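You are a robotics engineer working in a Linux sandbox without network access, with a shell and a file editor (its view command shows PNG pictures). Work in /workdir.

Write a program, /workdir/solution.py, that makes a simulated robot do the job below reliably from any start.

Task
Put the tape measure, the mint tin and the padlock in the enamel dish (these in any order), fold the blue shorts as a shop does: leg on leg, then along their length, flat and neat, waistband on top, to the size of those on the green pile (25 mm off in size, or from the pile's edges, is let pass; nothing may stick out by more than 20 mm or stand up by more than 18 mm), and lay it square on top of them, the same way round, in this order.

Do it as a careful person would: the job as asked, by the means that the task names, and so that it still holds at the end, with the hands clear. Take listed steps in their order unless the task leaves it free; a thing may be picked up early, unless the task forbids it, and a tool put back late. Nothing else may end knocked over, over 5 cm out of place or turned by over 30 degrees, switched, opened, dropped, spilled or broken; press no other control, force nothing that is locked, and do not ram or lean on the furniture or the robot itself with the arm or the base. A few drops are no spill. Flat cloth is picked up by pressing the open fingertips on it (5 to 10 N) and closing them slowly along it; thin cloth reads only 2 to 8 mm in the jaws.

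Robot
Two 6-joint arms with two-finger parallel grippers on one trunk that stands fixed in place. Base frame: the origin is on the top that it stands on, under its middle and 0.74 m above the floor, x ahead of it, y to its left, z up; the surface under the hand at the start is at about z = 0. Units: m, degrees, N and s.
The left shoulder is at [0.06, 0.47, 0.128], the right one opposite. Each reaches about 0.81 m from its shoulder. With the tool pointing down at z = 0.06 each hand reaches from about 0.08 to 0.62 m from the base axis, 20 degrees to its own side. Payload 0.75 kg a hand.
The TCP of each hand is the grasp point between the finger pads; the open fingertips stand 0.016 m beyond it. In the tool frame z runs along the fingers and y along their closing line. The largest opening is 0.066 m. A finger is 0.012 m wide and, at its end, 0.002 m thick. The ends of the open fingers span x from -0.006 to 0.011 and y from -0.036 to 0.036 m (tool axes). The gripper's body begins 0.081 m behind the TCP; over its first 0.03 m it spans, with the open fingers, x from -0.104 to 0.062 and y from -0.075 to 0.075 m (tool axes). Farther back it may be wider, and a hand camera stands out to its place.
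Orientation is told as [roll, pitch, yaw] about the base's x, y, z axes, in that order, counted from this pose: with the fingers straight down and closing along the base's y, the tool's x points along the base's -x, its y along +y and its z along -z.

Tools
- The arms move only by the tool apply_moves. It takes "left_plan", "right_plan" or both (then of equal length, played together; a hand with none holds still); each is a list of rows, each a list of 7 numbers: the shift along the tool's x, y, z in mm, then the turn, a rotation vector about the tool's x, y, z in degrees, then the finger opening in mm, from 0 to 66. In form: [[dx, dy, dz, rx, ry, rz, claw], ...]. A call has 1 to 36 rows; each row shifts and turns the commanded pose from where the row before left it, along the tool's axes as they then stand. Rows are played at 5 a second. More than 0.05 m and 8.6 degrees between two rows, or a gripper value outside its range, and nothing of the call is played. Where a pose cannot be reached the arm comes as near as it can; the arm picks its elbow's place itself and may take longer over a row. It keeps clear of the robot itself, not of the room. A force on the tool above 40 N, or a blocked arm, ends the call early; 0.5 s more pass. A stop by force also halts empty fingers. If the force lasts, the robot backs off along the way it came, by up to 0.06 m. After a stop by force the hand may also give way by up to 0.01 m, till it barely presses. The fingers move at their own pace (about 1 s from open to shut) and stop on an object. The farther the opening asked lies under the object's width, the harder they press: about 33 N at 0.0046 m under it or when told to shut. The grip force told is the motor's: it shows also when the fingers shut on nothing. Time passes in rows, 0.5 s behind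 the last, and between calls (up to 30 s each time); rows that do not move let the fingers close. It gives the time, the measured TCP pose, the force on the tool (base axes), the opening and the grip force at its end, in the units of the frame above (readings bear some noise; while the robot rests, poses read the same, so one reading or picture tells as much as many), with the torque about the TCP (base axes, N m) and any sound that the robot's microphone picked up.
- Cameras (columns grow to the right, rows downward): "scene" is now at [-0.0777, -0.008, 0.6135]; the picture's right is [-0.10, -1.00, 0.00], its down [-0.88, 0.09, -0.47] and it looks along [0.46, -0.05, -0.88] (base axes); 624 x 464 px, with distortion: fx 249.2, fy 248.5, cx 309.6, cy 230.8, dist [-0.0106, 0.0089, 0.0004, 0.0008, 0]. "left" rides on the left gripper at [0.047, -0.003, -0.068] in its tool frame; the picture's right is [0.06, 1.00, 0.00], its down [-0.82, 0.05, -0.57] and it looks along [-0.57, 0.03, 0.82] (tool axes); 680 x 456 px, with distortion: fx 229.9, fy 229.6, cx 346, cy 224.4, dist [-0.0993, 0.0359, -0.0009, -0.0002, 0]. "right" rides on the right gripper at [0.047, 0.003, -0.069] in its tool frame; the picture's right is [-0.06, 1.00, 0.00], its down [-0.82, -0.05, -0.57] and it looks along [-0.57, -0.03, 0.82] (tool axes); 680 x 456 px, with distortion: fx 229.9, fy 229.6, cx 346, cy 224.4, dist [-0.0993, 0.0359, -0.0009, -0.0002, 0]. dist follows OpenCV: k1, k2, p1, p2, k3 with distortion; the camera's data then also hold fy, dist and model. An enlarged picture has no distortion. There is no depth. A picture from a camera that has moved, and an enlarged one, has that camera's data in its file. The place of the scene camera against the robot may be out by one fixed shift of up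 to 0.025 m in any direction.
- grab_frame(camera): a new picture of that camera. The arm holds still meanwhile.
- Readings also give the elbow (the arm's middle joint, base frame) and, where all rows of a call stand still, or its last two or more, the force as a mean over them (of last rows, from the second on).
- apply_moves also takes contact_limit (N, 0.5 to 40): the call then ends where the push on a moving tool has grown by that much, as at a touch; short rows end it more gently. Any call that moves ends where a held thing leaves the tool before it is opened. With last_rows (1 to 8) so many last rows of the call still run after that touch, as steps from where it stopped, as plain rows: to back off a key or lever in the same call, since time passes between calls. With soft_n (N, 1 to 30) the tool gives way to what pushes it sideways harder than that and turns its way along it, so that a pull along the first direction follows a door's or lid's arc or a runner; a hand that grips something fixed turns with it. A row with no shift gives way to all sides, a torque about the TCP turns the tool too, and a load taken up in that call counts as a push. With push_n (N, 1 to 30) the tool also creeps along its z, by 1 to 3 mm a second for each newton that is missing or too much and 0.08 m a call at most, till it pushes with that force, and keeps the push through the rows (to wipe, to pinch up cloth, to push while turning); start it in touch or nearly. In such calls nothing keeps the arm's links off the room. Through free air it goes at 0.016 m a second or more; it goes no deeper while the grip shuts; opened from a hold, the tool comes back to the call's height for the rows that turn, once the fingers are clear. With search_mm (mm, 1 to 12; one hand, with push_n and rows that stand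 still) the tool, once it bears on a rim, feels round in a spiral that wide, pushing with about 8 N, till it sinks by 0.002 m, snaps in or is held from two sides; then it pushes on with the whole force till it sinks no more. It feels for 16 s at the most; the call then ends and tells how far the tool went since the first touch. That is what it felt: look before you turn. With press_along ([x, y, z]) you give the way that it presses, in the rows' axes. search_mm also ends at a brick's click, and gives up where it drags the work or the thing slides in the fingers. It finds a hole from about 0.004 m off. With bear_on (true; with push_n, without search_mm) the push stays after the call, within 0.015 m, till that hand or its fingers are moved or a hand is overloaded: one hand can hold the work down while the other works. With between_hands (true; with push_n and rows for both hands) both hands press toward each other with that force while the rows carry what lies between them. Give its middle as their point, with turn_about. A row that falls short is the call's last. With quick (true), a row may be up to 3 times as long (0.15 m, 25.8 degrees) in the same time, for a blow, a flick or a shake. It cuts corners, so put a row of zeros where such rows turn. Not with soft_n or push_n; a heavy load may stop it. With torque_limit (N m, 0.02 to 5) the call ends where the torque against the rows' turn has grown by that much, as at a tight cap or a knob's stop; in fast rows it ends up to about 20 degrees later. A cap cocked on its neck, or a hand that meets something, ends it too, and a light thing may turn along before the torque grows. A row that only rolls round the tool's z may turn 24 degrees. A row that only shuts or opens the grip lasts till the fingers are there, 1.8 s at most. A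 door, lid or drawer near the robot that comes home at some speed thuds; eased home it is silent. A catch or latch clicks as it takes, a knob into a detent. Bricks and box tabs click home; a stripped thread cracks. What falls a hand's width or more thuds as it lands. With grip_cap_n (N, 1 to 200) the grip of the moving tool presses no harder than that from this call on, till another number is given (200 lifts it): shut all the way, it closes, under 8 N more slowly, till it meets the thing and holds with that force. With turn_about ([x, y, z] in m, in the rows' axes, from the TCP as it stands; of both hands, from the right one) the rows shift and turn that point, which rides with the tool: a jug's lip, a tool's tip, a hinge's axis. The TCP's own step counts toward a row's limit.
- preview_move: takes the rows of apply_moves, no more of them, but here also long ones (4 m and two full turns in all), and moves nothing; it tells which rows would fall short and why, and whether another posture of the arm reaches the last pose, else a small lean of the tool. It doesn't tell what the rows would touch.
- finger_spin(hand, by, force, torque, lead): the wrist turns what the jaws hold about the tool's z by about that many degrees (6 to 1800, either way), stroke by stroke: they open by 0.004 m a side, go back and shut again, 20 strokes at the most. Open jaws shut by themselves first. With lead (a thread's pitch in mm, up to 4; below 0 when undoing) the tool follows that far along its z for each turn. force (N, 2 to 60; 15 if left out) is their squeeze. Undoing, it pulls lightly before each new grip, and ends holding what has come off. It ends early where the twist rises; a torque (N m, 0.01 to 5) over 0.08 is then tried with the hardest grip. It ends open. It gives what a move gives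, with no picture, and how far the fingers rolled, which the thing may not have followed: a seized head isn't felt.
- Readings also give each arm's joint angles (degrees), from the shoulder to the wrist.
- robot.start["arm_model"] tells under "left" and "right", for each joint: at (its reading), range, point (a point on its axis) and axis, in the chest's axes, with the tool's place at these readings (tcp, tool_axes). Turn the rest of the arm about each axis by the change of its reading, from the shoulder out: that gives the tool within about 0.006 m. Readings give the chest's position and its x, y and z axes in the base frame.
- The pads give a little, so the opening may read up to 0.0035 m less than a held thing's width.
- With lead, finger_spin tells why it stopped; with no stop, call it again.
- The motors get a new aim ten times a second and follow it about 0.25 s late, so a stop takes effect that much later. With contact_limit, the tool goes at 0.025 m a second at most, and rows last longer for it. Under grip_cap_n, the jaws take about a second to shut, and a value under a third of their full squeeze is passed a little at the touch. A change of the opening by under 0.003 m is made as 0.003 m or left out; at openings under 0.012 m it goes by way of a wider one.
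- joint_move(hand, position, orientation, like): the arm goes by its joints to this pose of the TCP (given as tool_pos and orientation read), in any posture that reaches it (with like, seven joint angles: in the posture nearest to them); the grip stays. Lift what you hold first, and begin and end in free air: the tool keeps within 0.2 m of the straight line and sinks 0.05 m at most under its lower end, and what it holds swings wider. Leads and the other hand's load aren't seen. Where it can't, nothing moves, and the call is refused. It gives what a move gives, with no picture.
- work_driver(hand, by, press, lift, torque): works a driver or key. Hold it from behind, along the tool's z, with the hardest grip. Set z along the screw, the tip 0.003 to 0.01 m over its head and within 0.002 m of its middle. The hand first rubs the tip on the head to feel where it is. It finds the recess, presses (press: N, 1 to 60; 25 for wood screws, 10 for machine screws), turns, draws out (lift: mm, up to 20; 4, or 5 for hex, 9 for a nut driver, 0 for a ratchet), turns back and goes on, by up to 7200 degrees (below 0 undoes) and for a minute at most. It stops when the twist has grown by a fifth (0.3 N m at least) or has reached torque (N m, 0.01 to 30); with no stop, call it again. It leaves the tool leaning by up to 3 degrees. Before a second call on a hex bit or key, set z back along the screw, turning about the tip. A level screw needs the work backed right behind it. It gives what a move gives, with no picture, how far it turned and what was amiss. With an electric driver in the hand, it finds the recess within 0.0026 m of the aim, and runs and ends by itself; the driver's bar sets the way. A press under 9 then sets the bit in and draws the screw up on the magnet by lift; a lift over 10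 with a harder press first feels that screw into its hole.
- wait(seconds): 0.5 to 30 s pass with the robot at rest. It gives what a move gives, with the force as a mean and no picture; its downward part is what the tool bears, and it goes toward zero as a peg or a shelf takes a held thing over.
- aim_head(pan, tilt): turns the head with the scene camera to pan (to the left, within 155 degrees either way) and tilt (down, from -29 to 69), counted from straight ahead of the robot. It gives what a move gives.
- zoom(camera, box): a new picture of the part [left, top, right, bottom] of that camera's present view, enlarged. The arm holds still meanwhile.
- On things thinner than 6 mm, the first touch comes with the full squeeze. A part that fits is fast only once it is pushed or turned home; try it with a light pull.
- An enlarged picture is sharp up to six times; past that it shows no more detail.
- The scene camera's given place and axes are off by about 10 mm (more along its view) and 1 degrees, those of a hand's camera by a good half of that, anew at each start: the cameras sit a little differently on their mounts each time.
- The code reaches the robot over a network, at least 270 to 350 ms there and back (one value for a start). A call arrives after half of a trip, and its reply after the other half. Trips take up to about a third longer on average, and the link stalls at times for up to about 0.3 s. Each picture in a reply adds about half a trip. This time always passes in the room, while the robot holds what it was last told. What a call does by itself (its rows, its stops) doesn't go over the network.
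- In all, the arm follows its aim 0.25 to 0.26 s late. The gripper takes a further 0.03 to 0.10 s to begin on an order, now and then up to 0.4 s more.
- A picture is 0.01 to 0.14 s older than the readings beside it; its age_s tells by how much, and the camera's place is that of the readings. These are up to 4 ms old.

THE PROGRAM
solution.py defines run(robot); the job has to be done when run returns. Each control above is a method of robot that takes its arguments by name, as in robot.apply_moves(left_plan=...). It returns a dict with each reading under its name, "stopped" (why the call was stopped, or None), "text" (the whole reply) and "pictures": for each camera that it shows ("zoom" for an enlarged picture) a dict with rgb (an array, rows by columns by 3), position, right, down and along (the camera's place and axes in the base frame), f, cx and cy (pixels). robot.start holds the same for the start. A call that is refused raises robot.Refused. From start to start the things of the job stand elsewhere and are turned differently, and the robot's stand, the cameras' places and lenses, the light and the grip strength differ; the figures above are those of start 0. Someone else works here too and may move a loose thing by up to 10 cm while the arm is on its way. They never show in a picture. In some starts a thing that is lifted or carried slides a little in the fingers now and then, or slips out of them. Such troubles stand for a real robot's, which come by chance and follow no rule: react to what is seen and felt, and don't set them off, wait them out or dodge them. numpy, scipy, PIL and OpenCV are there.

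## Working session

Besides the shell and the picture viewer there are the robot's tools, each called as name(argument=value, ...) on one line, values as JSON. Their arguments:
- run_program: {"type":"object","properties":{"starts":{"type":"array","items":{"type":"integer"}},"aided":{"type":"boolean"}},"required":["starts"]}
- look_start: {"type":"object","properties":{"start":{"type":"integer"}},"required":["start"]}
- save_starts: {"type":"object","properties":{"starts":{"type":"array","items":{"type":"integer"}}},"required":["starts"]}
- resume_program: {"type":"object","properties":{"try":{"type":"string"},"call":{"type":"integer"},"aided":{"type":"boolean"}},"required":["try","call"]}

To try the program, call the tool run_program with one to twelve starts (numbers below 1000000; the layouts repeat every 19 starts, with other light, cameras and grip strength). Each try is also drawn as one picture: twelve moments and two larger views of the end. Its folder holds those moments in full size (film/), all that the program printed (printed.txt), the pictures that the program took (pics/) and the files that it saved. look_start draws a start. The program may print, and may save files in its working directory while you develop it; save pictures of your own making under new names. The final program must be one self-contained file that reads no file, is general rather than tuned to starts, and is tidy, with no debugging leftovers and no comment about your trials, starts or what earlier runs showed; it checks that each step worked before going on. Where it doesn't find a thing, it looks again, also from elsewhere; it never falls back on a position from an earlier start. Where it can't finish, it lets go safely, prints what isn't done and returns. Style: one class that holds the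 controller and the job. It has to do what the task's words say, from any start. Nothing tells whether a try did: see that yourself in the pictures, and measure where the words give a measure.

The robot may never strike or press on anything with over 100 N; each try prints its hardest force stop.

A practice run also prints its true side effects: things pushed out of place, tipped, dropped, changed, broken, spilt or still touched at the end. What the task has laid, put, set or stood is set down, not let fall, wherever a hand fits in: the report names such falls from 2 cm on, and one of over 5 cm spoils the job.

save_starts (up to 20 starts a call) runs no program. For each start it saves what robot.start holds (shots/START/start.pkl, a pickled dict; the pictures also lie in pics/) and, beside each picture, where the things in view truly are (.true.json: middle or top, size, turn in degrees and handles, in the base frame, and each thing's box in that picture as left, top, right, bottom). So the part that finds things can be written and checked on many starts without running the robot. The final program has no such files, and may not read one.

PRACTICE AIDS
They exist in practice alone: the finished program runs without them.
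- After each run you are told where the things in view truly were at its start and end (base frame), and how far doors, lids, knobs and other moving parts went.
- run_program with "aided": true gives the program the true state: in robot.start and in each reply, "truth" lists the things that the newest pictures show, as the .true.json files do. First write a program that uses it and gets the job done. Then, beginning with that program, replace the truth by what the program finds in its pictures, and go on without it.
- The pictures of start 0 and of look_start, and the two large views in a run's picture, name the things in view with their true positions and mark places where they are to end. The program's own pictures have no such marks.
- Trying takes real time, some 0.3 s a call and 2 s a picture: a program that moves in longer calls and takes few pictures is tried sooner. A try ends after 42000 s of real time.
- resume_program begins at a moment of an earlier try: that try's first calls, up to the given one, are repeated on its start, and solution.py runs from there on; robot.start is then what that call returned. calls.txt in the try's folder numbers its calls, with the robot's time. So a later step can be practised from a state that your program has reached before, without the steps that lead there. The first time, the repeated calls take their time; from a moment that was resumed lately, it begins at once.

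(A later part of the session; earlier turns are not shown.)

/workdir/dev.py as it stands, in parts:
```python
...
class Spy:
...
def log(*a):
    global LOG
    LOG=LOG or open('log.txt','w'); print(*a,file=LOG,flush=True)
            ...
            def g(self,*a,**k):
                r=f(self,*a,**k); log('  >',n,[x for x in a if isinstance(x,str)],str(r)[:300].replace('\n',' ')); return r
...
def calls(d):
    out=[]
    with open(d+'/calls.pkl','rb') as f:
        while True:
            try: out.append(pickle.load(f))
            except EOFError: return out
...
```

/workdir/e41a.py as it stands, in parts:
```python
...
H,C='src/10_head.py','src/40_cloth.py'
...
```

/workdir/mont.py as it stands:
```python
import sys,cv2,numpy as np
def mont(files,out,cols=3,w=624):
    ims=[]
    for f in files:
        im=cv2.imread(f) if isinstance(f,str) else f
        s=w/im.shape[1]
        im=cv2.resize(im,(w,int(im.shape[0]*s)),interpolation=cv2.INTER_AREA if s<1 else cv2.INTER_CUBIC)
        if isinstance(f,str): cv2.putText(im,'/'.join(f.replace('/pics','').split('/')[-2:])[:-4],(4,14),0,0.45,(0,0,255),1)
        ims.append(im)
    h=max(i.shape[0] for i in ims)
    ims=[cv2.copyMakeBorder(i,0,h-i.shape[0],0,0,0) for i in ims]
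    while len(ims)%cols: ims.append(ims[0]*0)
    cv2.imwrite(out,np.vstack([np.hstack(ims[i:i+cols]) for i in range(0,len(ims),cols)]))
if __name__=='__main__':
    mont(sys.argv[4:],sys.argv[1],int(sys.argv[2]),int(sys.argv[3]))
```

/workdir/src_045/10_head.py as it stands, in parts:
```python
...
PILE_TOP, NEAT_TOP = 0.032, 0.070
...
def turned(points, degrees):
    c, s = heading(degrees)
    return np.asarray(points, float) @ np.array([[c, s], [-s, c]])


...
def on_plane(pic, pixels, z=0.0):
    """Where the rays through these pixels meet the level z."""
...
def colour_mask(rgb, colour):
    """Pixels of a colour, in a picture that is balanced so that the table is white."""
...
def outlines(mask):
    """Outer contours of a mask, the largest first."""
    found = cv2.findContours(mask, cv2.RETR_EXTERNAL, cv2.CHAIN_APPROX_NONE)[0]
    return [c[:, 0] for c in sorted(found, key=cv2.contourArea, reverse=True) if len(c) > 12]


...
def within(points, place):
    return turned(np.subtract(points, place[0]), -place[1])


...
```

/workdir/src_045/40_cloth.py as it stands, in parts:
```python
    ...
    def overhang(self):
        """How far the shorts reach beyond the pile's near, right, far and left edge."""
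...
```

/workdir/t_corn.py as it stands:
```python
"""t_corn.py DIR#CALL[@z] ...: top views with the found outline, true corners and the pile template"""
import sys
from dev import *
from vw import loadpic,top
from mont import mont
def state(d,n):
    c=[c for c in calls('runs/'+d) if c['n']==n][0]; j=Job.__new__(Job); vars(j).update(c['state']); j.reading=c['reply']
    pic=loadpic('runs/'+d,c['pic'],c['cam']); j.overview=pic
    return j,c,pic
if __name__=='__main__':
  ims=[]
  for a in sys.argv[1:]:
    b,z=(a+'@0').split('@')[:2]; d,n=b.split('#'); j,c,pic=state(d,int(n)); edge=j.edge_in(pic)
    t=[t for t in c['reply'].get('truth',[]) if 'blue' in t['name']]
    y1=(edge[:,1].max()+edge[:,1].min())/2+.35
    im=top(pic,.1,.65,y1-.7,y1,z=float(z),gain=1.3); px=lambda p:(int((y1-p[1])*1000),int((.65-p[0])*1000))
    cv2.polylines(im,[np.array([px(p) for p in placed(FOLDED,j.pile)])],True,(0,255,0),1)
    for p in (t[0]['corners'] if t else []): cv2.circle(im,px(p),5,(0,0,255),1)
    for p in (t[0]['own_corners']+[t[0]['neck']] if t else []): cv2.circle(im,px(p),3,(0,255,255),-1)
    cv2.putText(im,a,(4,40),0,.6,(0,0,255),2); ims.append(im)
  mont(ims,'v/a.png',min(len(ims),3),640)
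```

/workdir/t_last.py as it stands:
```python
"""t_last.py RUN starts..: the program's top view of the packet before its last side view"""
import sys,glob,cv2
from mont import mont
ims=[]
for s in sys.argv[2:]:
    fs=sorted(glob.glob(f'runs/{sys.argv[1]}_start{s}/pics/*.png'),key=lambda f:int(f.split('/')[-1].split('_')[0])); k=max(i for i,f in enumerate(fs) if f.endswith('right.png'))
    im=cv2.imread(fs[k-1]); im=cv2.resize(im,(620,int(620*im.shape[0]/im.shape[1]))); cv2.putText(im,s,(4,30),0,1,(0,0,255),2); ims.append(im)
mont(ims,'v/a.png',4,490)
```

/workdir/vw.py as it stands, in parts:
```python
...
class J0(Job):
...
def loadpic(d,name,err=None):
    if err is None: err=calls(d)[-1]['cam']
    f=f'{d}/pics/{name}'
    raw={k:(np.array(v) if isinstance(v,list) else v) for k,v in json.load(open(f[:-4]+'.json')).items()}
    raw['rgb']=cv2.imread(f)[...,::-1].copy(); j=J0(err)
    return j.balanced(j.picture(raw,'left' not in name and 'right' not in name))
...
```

View /workdir/v/a.png

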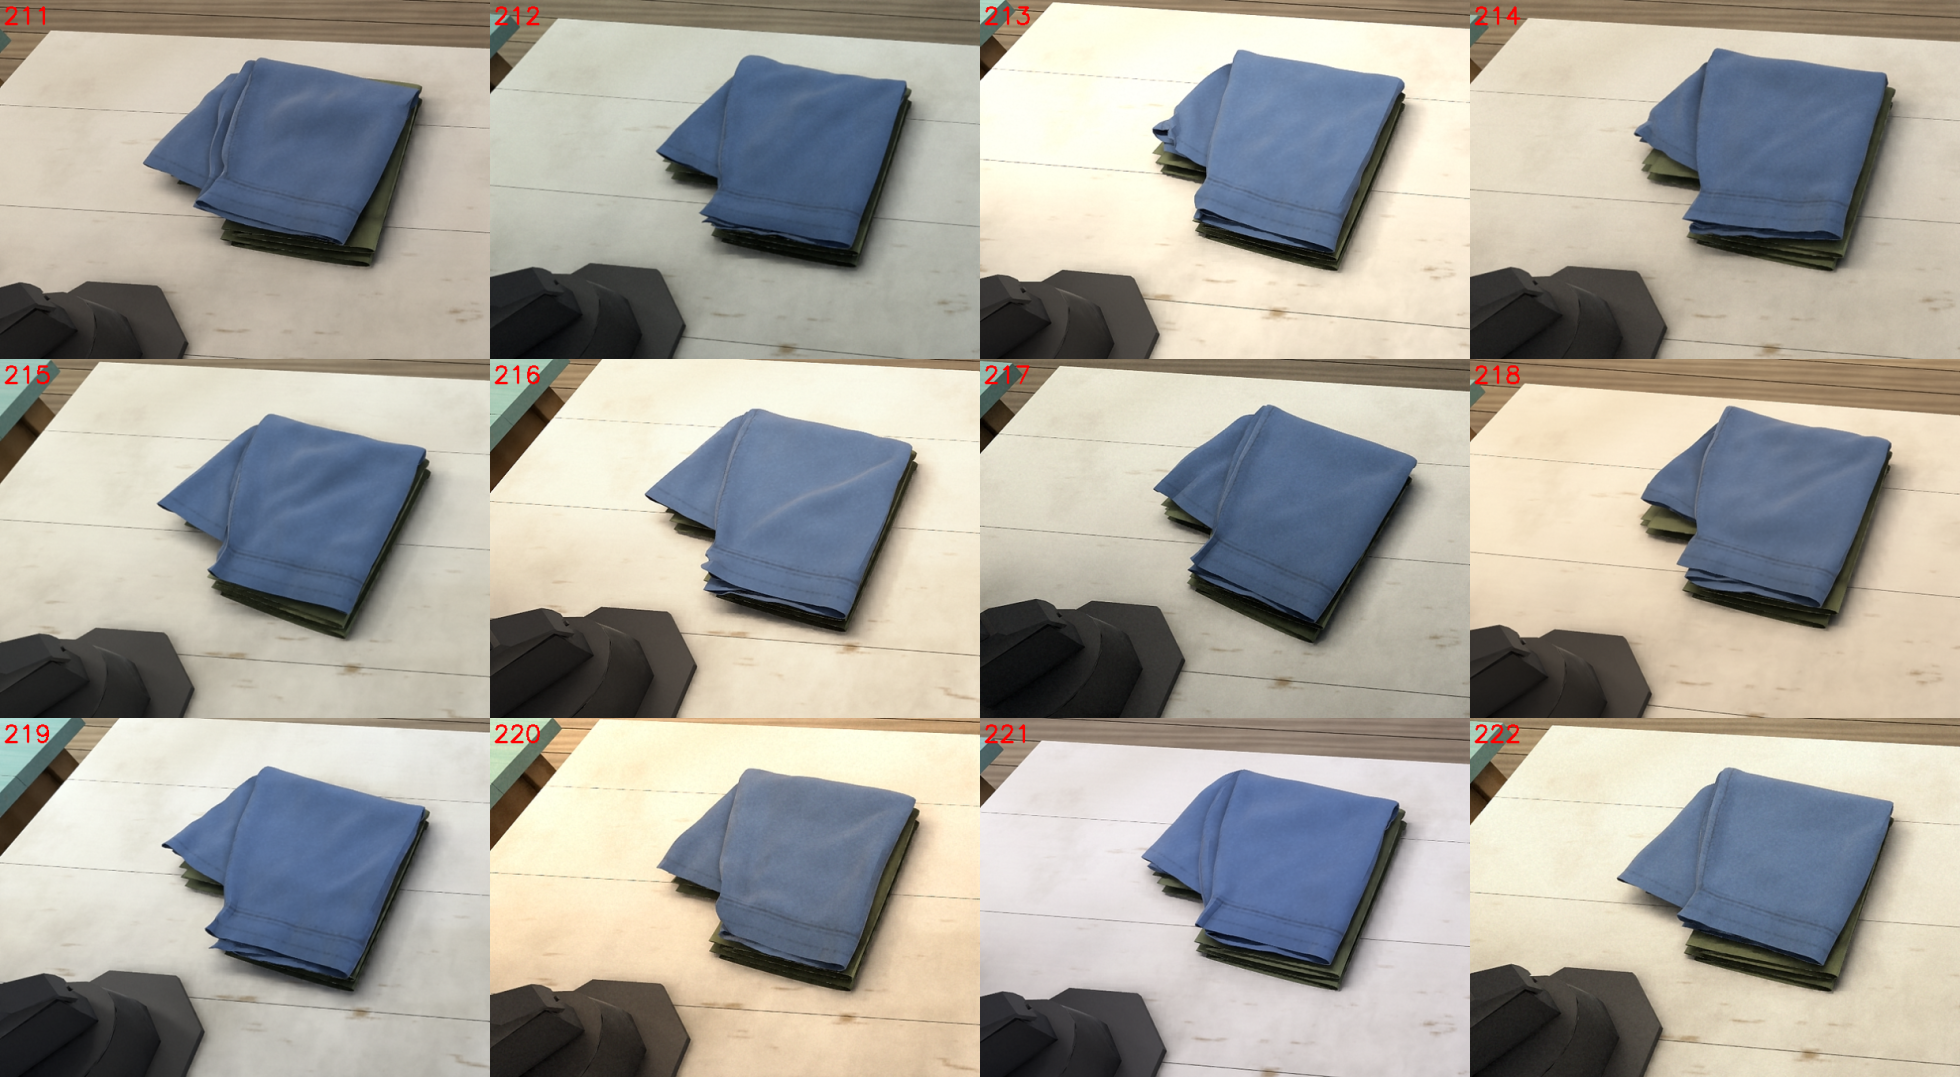

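View /workdir/v/b.png

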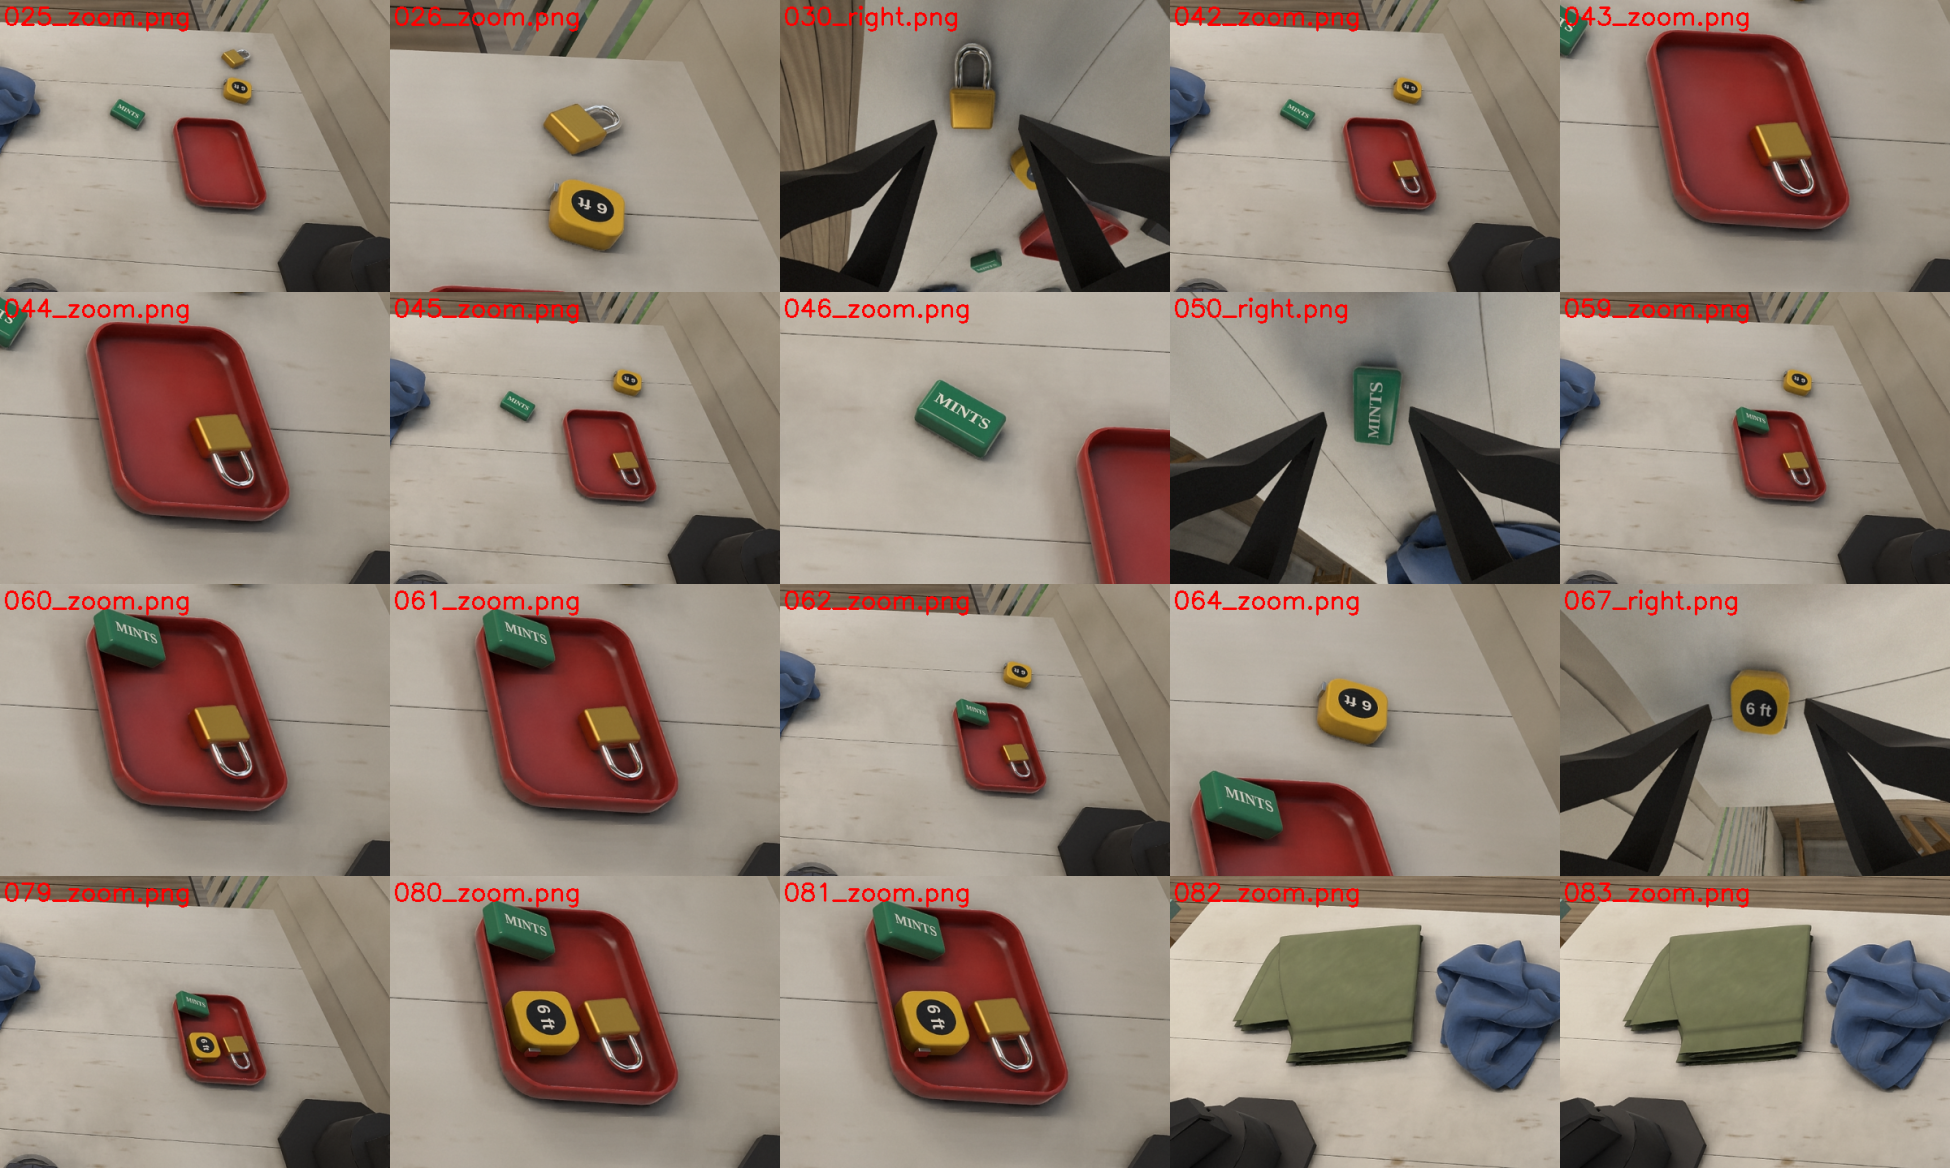

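```bash
cd /workdir; export OMP_NUM_THREADS=1
cat > t_skew.py <<'EOF'
import sys,glob,re
from t_corn import *
from vw import J0
for d in sorted(sum([glob.glob(f'runs/{a}_*') for a in sys.argv[1:]],[])):
    L=open(d+'/log.txt').read(); C={c['n']:c for c in calls(d)}; out=[]
    for m in re.finditer(r'#(\d+) overhang.*\n== overhang (\w+)',L):
        c=C[int(m[1])]; j=J0(c['cam']); vars(j).update(c['state']); pic=loadpic(d,c['pic'],c['cam'])
        sh=outlines(colour_mask(pic['rgb'],'blue'))[0]; low,high=(within(on_plane(pic,sh,PILE_TOP+z),j.pile) for z in (.006,.016))
        r=[-low[abs(low[:,0]-u)<.02,1].min() for u in (.045,.20)]
        n=[-low[abs(low[:,1]-v)<.015,0].min() for v in (.05,.15)]
        b=[t for t in c['reply']['truth'] if 'blue' in t['name']][0]; g=max([t for t in c['reply']['truth'] if 'green' in t['name']],key=lambda t:t['centre'][2])
        P=(np.array(g['centre'][:2])-turned((.139,.1585),g['yaw']-90),g['yaw']-90); tl=within(np.array(b['corners']+b['own_corners'])[:,:2],P)[:,1].max()-.317
        out.append(f"{m[2][0]} R{1000*r[0]:+.0f},{1000*r[1]:+.0f} ({np.degrees((r[1]-r[0])/.155):+.0f}) N{1000*n[0]:+.0f},{1000*n[1]:+.0f} L{1000*(high[:,1].max()-.315):+.0f}/{1000*tl:+.0f}")
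    if out: print(d[14:],' | '.join(out))
EOF
python3 t_skew.py 041 044
```

```text
188 h R-4,-11 (-2) N-9,-6 L-13/-14 | f R-3,-7 (-1) N-9,-7 L-13/-14 | f R-4,-7 (-1) N-9,-7 L-13/-14
190 h R-5,-12 (-2) N+3,+5 L+4/+11 | f R-5,-11 (-2) N+3,+5 L-2/+11 | f R-6,-11 (-2) N+5,+5 L-2/+12
191 h R+3,-12 (-6) N-5,+3 L-10/+1 | f R+3,-7 (-4) N-4,+3 L-10/+1 | f R-2,-7 (-2) N-4,+3 L-10/+1
192 h R-22,-18 (+1) N+5,-6 L+17/+17 | h R+1,+0 (-0) N-0,-16 L+1/-4 | f R+3,+2 (-0) N-0,-17 L+1/-3 | f R+2,+1 (-0) N-0,-16 L+1/-3
193 h R+7,-14 (-7) N-5,-2 L-10/-16 | h R-4,-14 (-3) N-9,-11 L-12/-12 | f R-6,-12 (-2) N-15,-16 L-15/-11 | f R-7,-12 (-2) N-15,-15 L-16/-11
194 h R-12,-16 (-1) N-9,-8 L-0/-1 | f R-12,-13 (-1) N-9,-8 L-0/-1 | f R-15,-17 (-1) N-9,-8 L-3/-6
195 h R+5,-10 (-5) N-12,-10 L-11/-12 | f R+5,-6 (-4) N-12,-10 L-12/-9 | f R+4,-7 (-4) N-12,-10 L-12/-9
198 h R-7,-4 (+1) N-2,-8 L-14/-4 | f R-7,-0 (+2) N-2,-7 L-22/-5 | f R-10,-2 (+3) N-1,-7 L-22/-5
199 h R+4,-2 (-2) N-10,-12 L-13/-8 | h R-0,-8 (-3) N-14,-13 L-7/+0 | f R+1,+4 (+1) N-16,-18 L-11/-1 | f R-0,+3 (+1) N-16,-18 L-11/-1
200 h R-11,-2 (+3) N+12,+16 L-11/-4 | h R-13,-4 (+3) N+1,+4 L-16/-12 | f R-16,-2 (+5) N+1,+4 L-16/-12
202 h R-12,-17 (-2) N-3,-7 L+2/-5 | f R-12,-12 (+0) N-3,-8 L+2/-4
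203 h R-22,-21 (+0) N+11,+11 L+3/+12 | h R-13,-14 (-1) N+8,+7 L-9/-6 | f R-10,-2 (+3) N+8,+4 L-12/-6
204 h R+5,-9 (-5) N-1,+0 L-20/-23 | h R-7,-12 (-2) N-9,-11 L-13/-16 | f R-6,-8 (-1) N-8,-11 L-13/-15
205 h R-10,-17 (-2) N-3,-2 L+0/-7 | f R-13,-13 (+0) N-4,-3 L-1/-5
206 h R-8,-8 (-0) N-5,-6 L-11/-8 | f R-9,-6 (+1) N-5,-7 L-13/-8
208 h R+9,-6 (-5) N-9,+8 L-9/-7 | h R+5,-12 (-6) N-9,+4 L-8/-3 | f R+2,-8 (-4) N-8,+3 L-7/-2
209 h R-5,-8 (-1) N-13,-2 L+12/+10 | h R-0,-5 (-2) N-13,-4 L+7/+4 | f R+3,+2 (-0) N-14,-5 L+5/+4
210 h R-5,-13 (-3) N-1,+1 L+7/+12 | f R-6,-8 (-1) N-1,+1 L+4/+11
```

```bash
cd /workdir && ls && wc -l src/*.py solution.py && cmp job.py solution.py
```

```text
__pycache__
brief.sh
build.sh
cal1.py
dev.py
e1.py
e34a.py
e34b.py
e34c.py
e34d.py
e34e.py
e34f.py
e35a.py
e36a.py
e41a.py
e44.py
e45.py
ed.py
ends045.txt
film.py
job.py
lab1.py
lab10.py
lab11.py
lab12.py
lab2.py
lab3.py
lab4.py
lab5.py
lab6.py
lab7.py
lab8.py
lab9.py
layouts.json
lib0.py
mont.py
pick.py
pics
runs
shots
show.sh
sim
sol007.py
sol011.py
sol012.py
sol015.py
sol033.py
sol034.py
sol035.py
sol036.py
sol039.py
sol041.py
sol044.py
solution.py
src
src_011
src_015
src_024
src_029
src_032
src_033
src_034
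src_035
src_036
src_037
src_039
src_040
src_041
src_044
src_045
start0
t_band.py
t_band2.py
t_corn.py
t_dish.py
t_end.py
t_f1.py
t_f2.py
t_face.py
t_far.py
t_fric.py
t_grip.py
t_h.py
t_h2.py
t_h3.py
t_heap.py
t_holds.py
t_home.py
t_k.py
t_last.py
t_meas.py
t_mid.py
t_ol.py
t_p2.py
t_pf.py
t_pinch.py
t_pk.py
t_pl.py
t_pl2.py
t_pl3.py
t_pl4.py
t_pm.py
t_push.py
t_rel.py
t_round.py
t_sk2.py
t_skew.py
t_sky.py
t_slack.py
t_st.py
t_str.py
t_things.py
t_trip.sh
t_un.py
t_up.py
t_w.py
t_wc.py
t_wid.py
t_z.py
v
vw.py
   240 src/10_head.py
   235 src/20_ctrl.py
   165 src/30_things.py
   747 src/40_cloth.py
     3 src/90_run.py
  1390 solution.py
  2780 total
```

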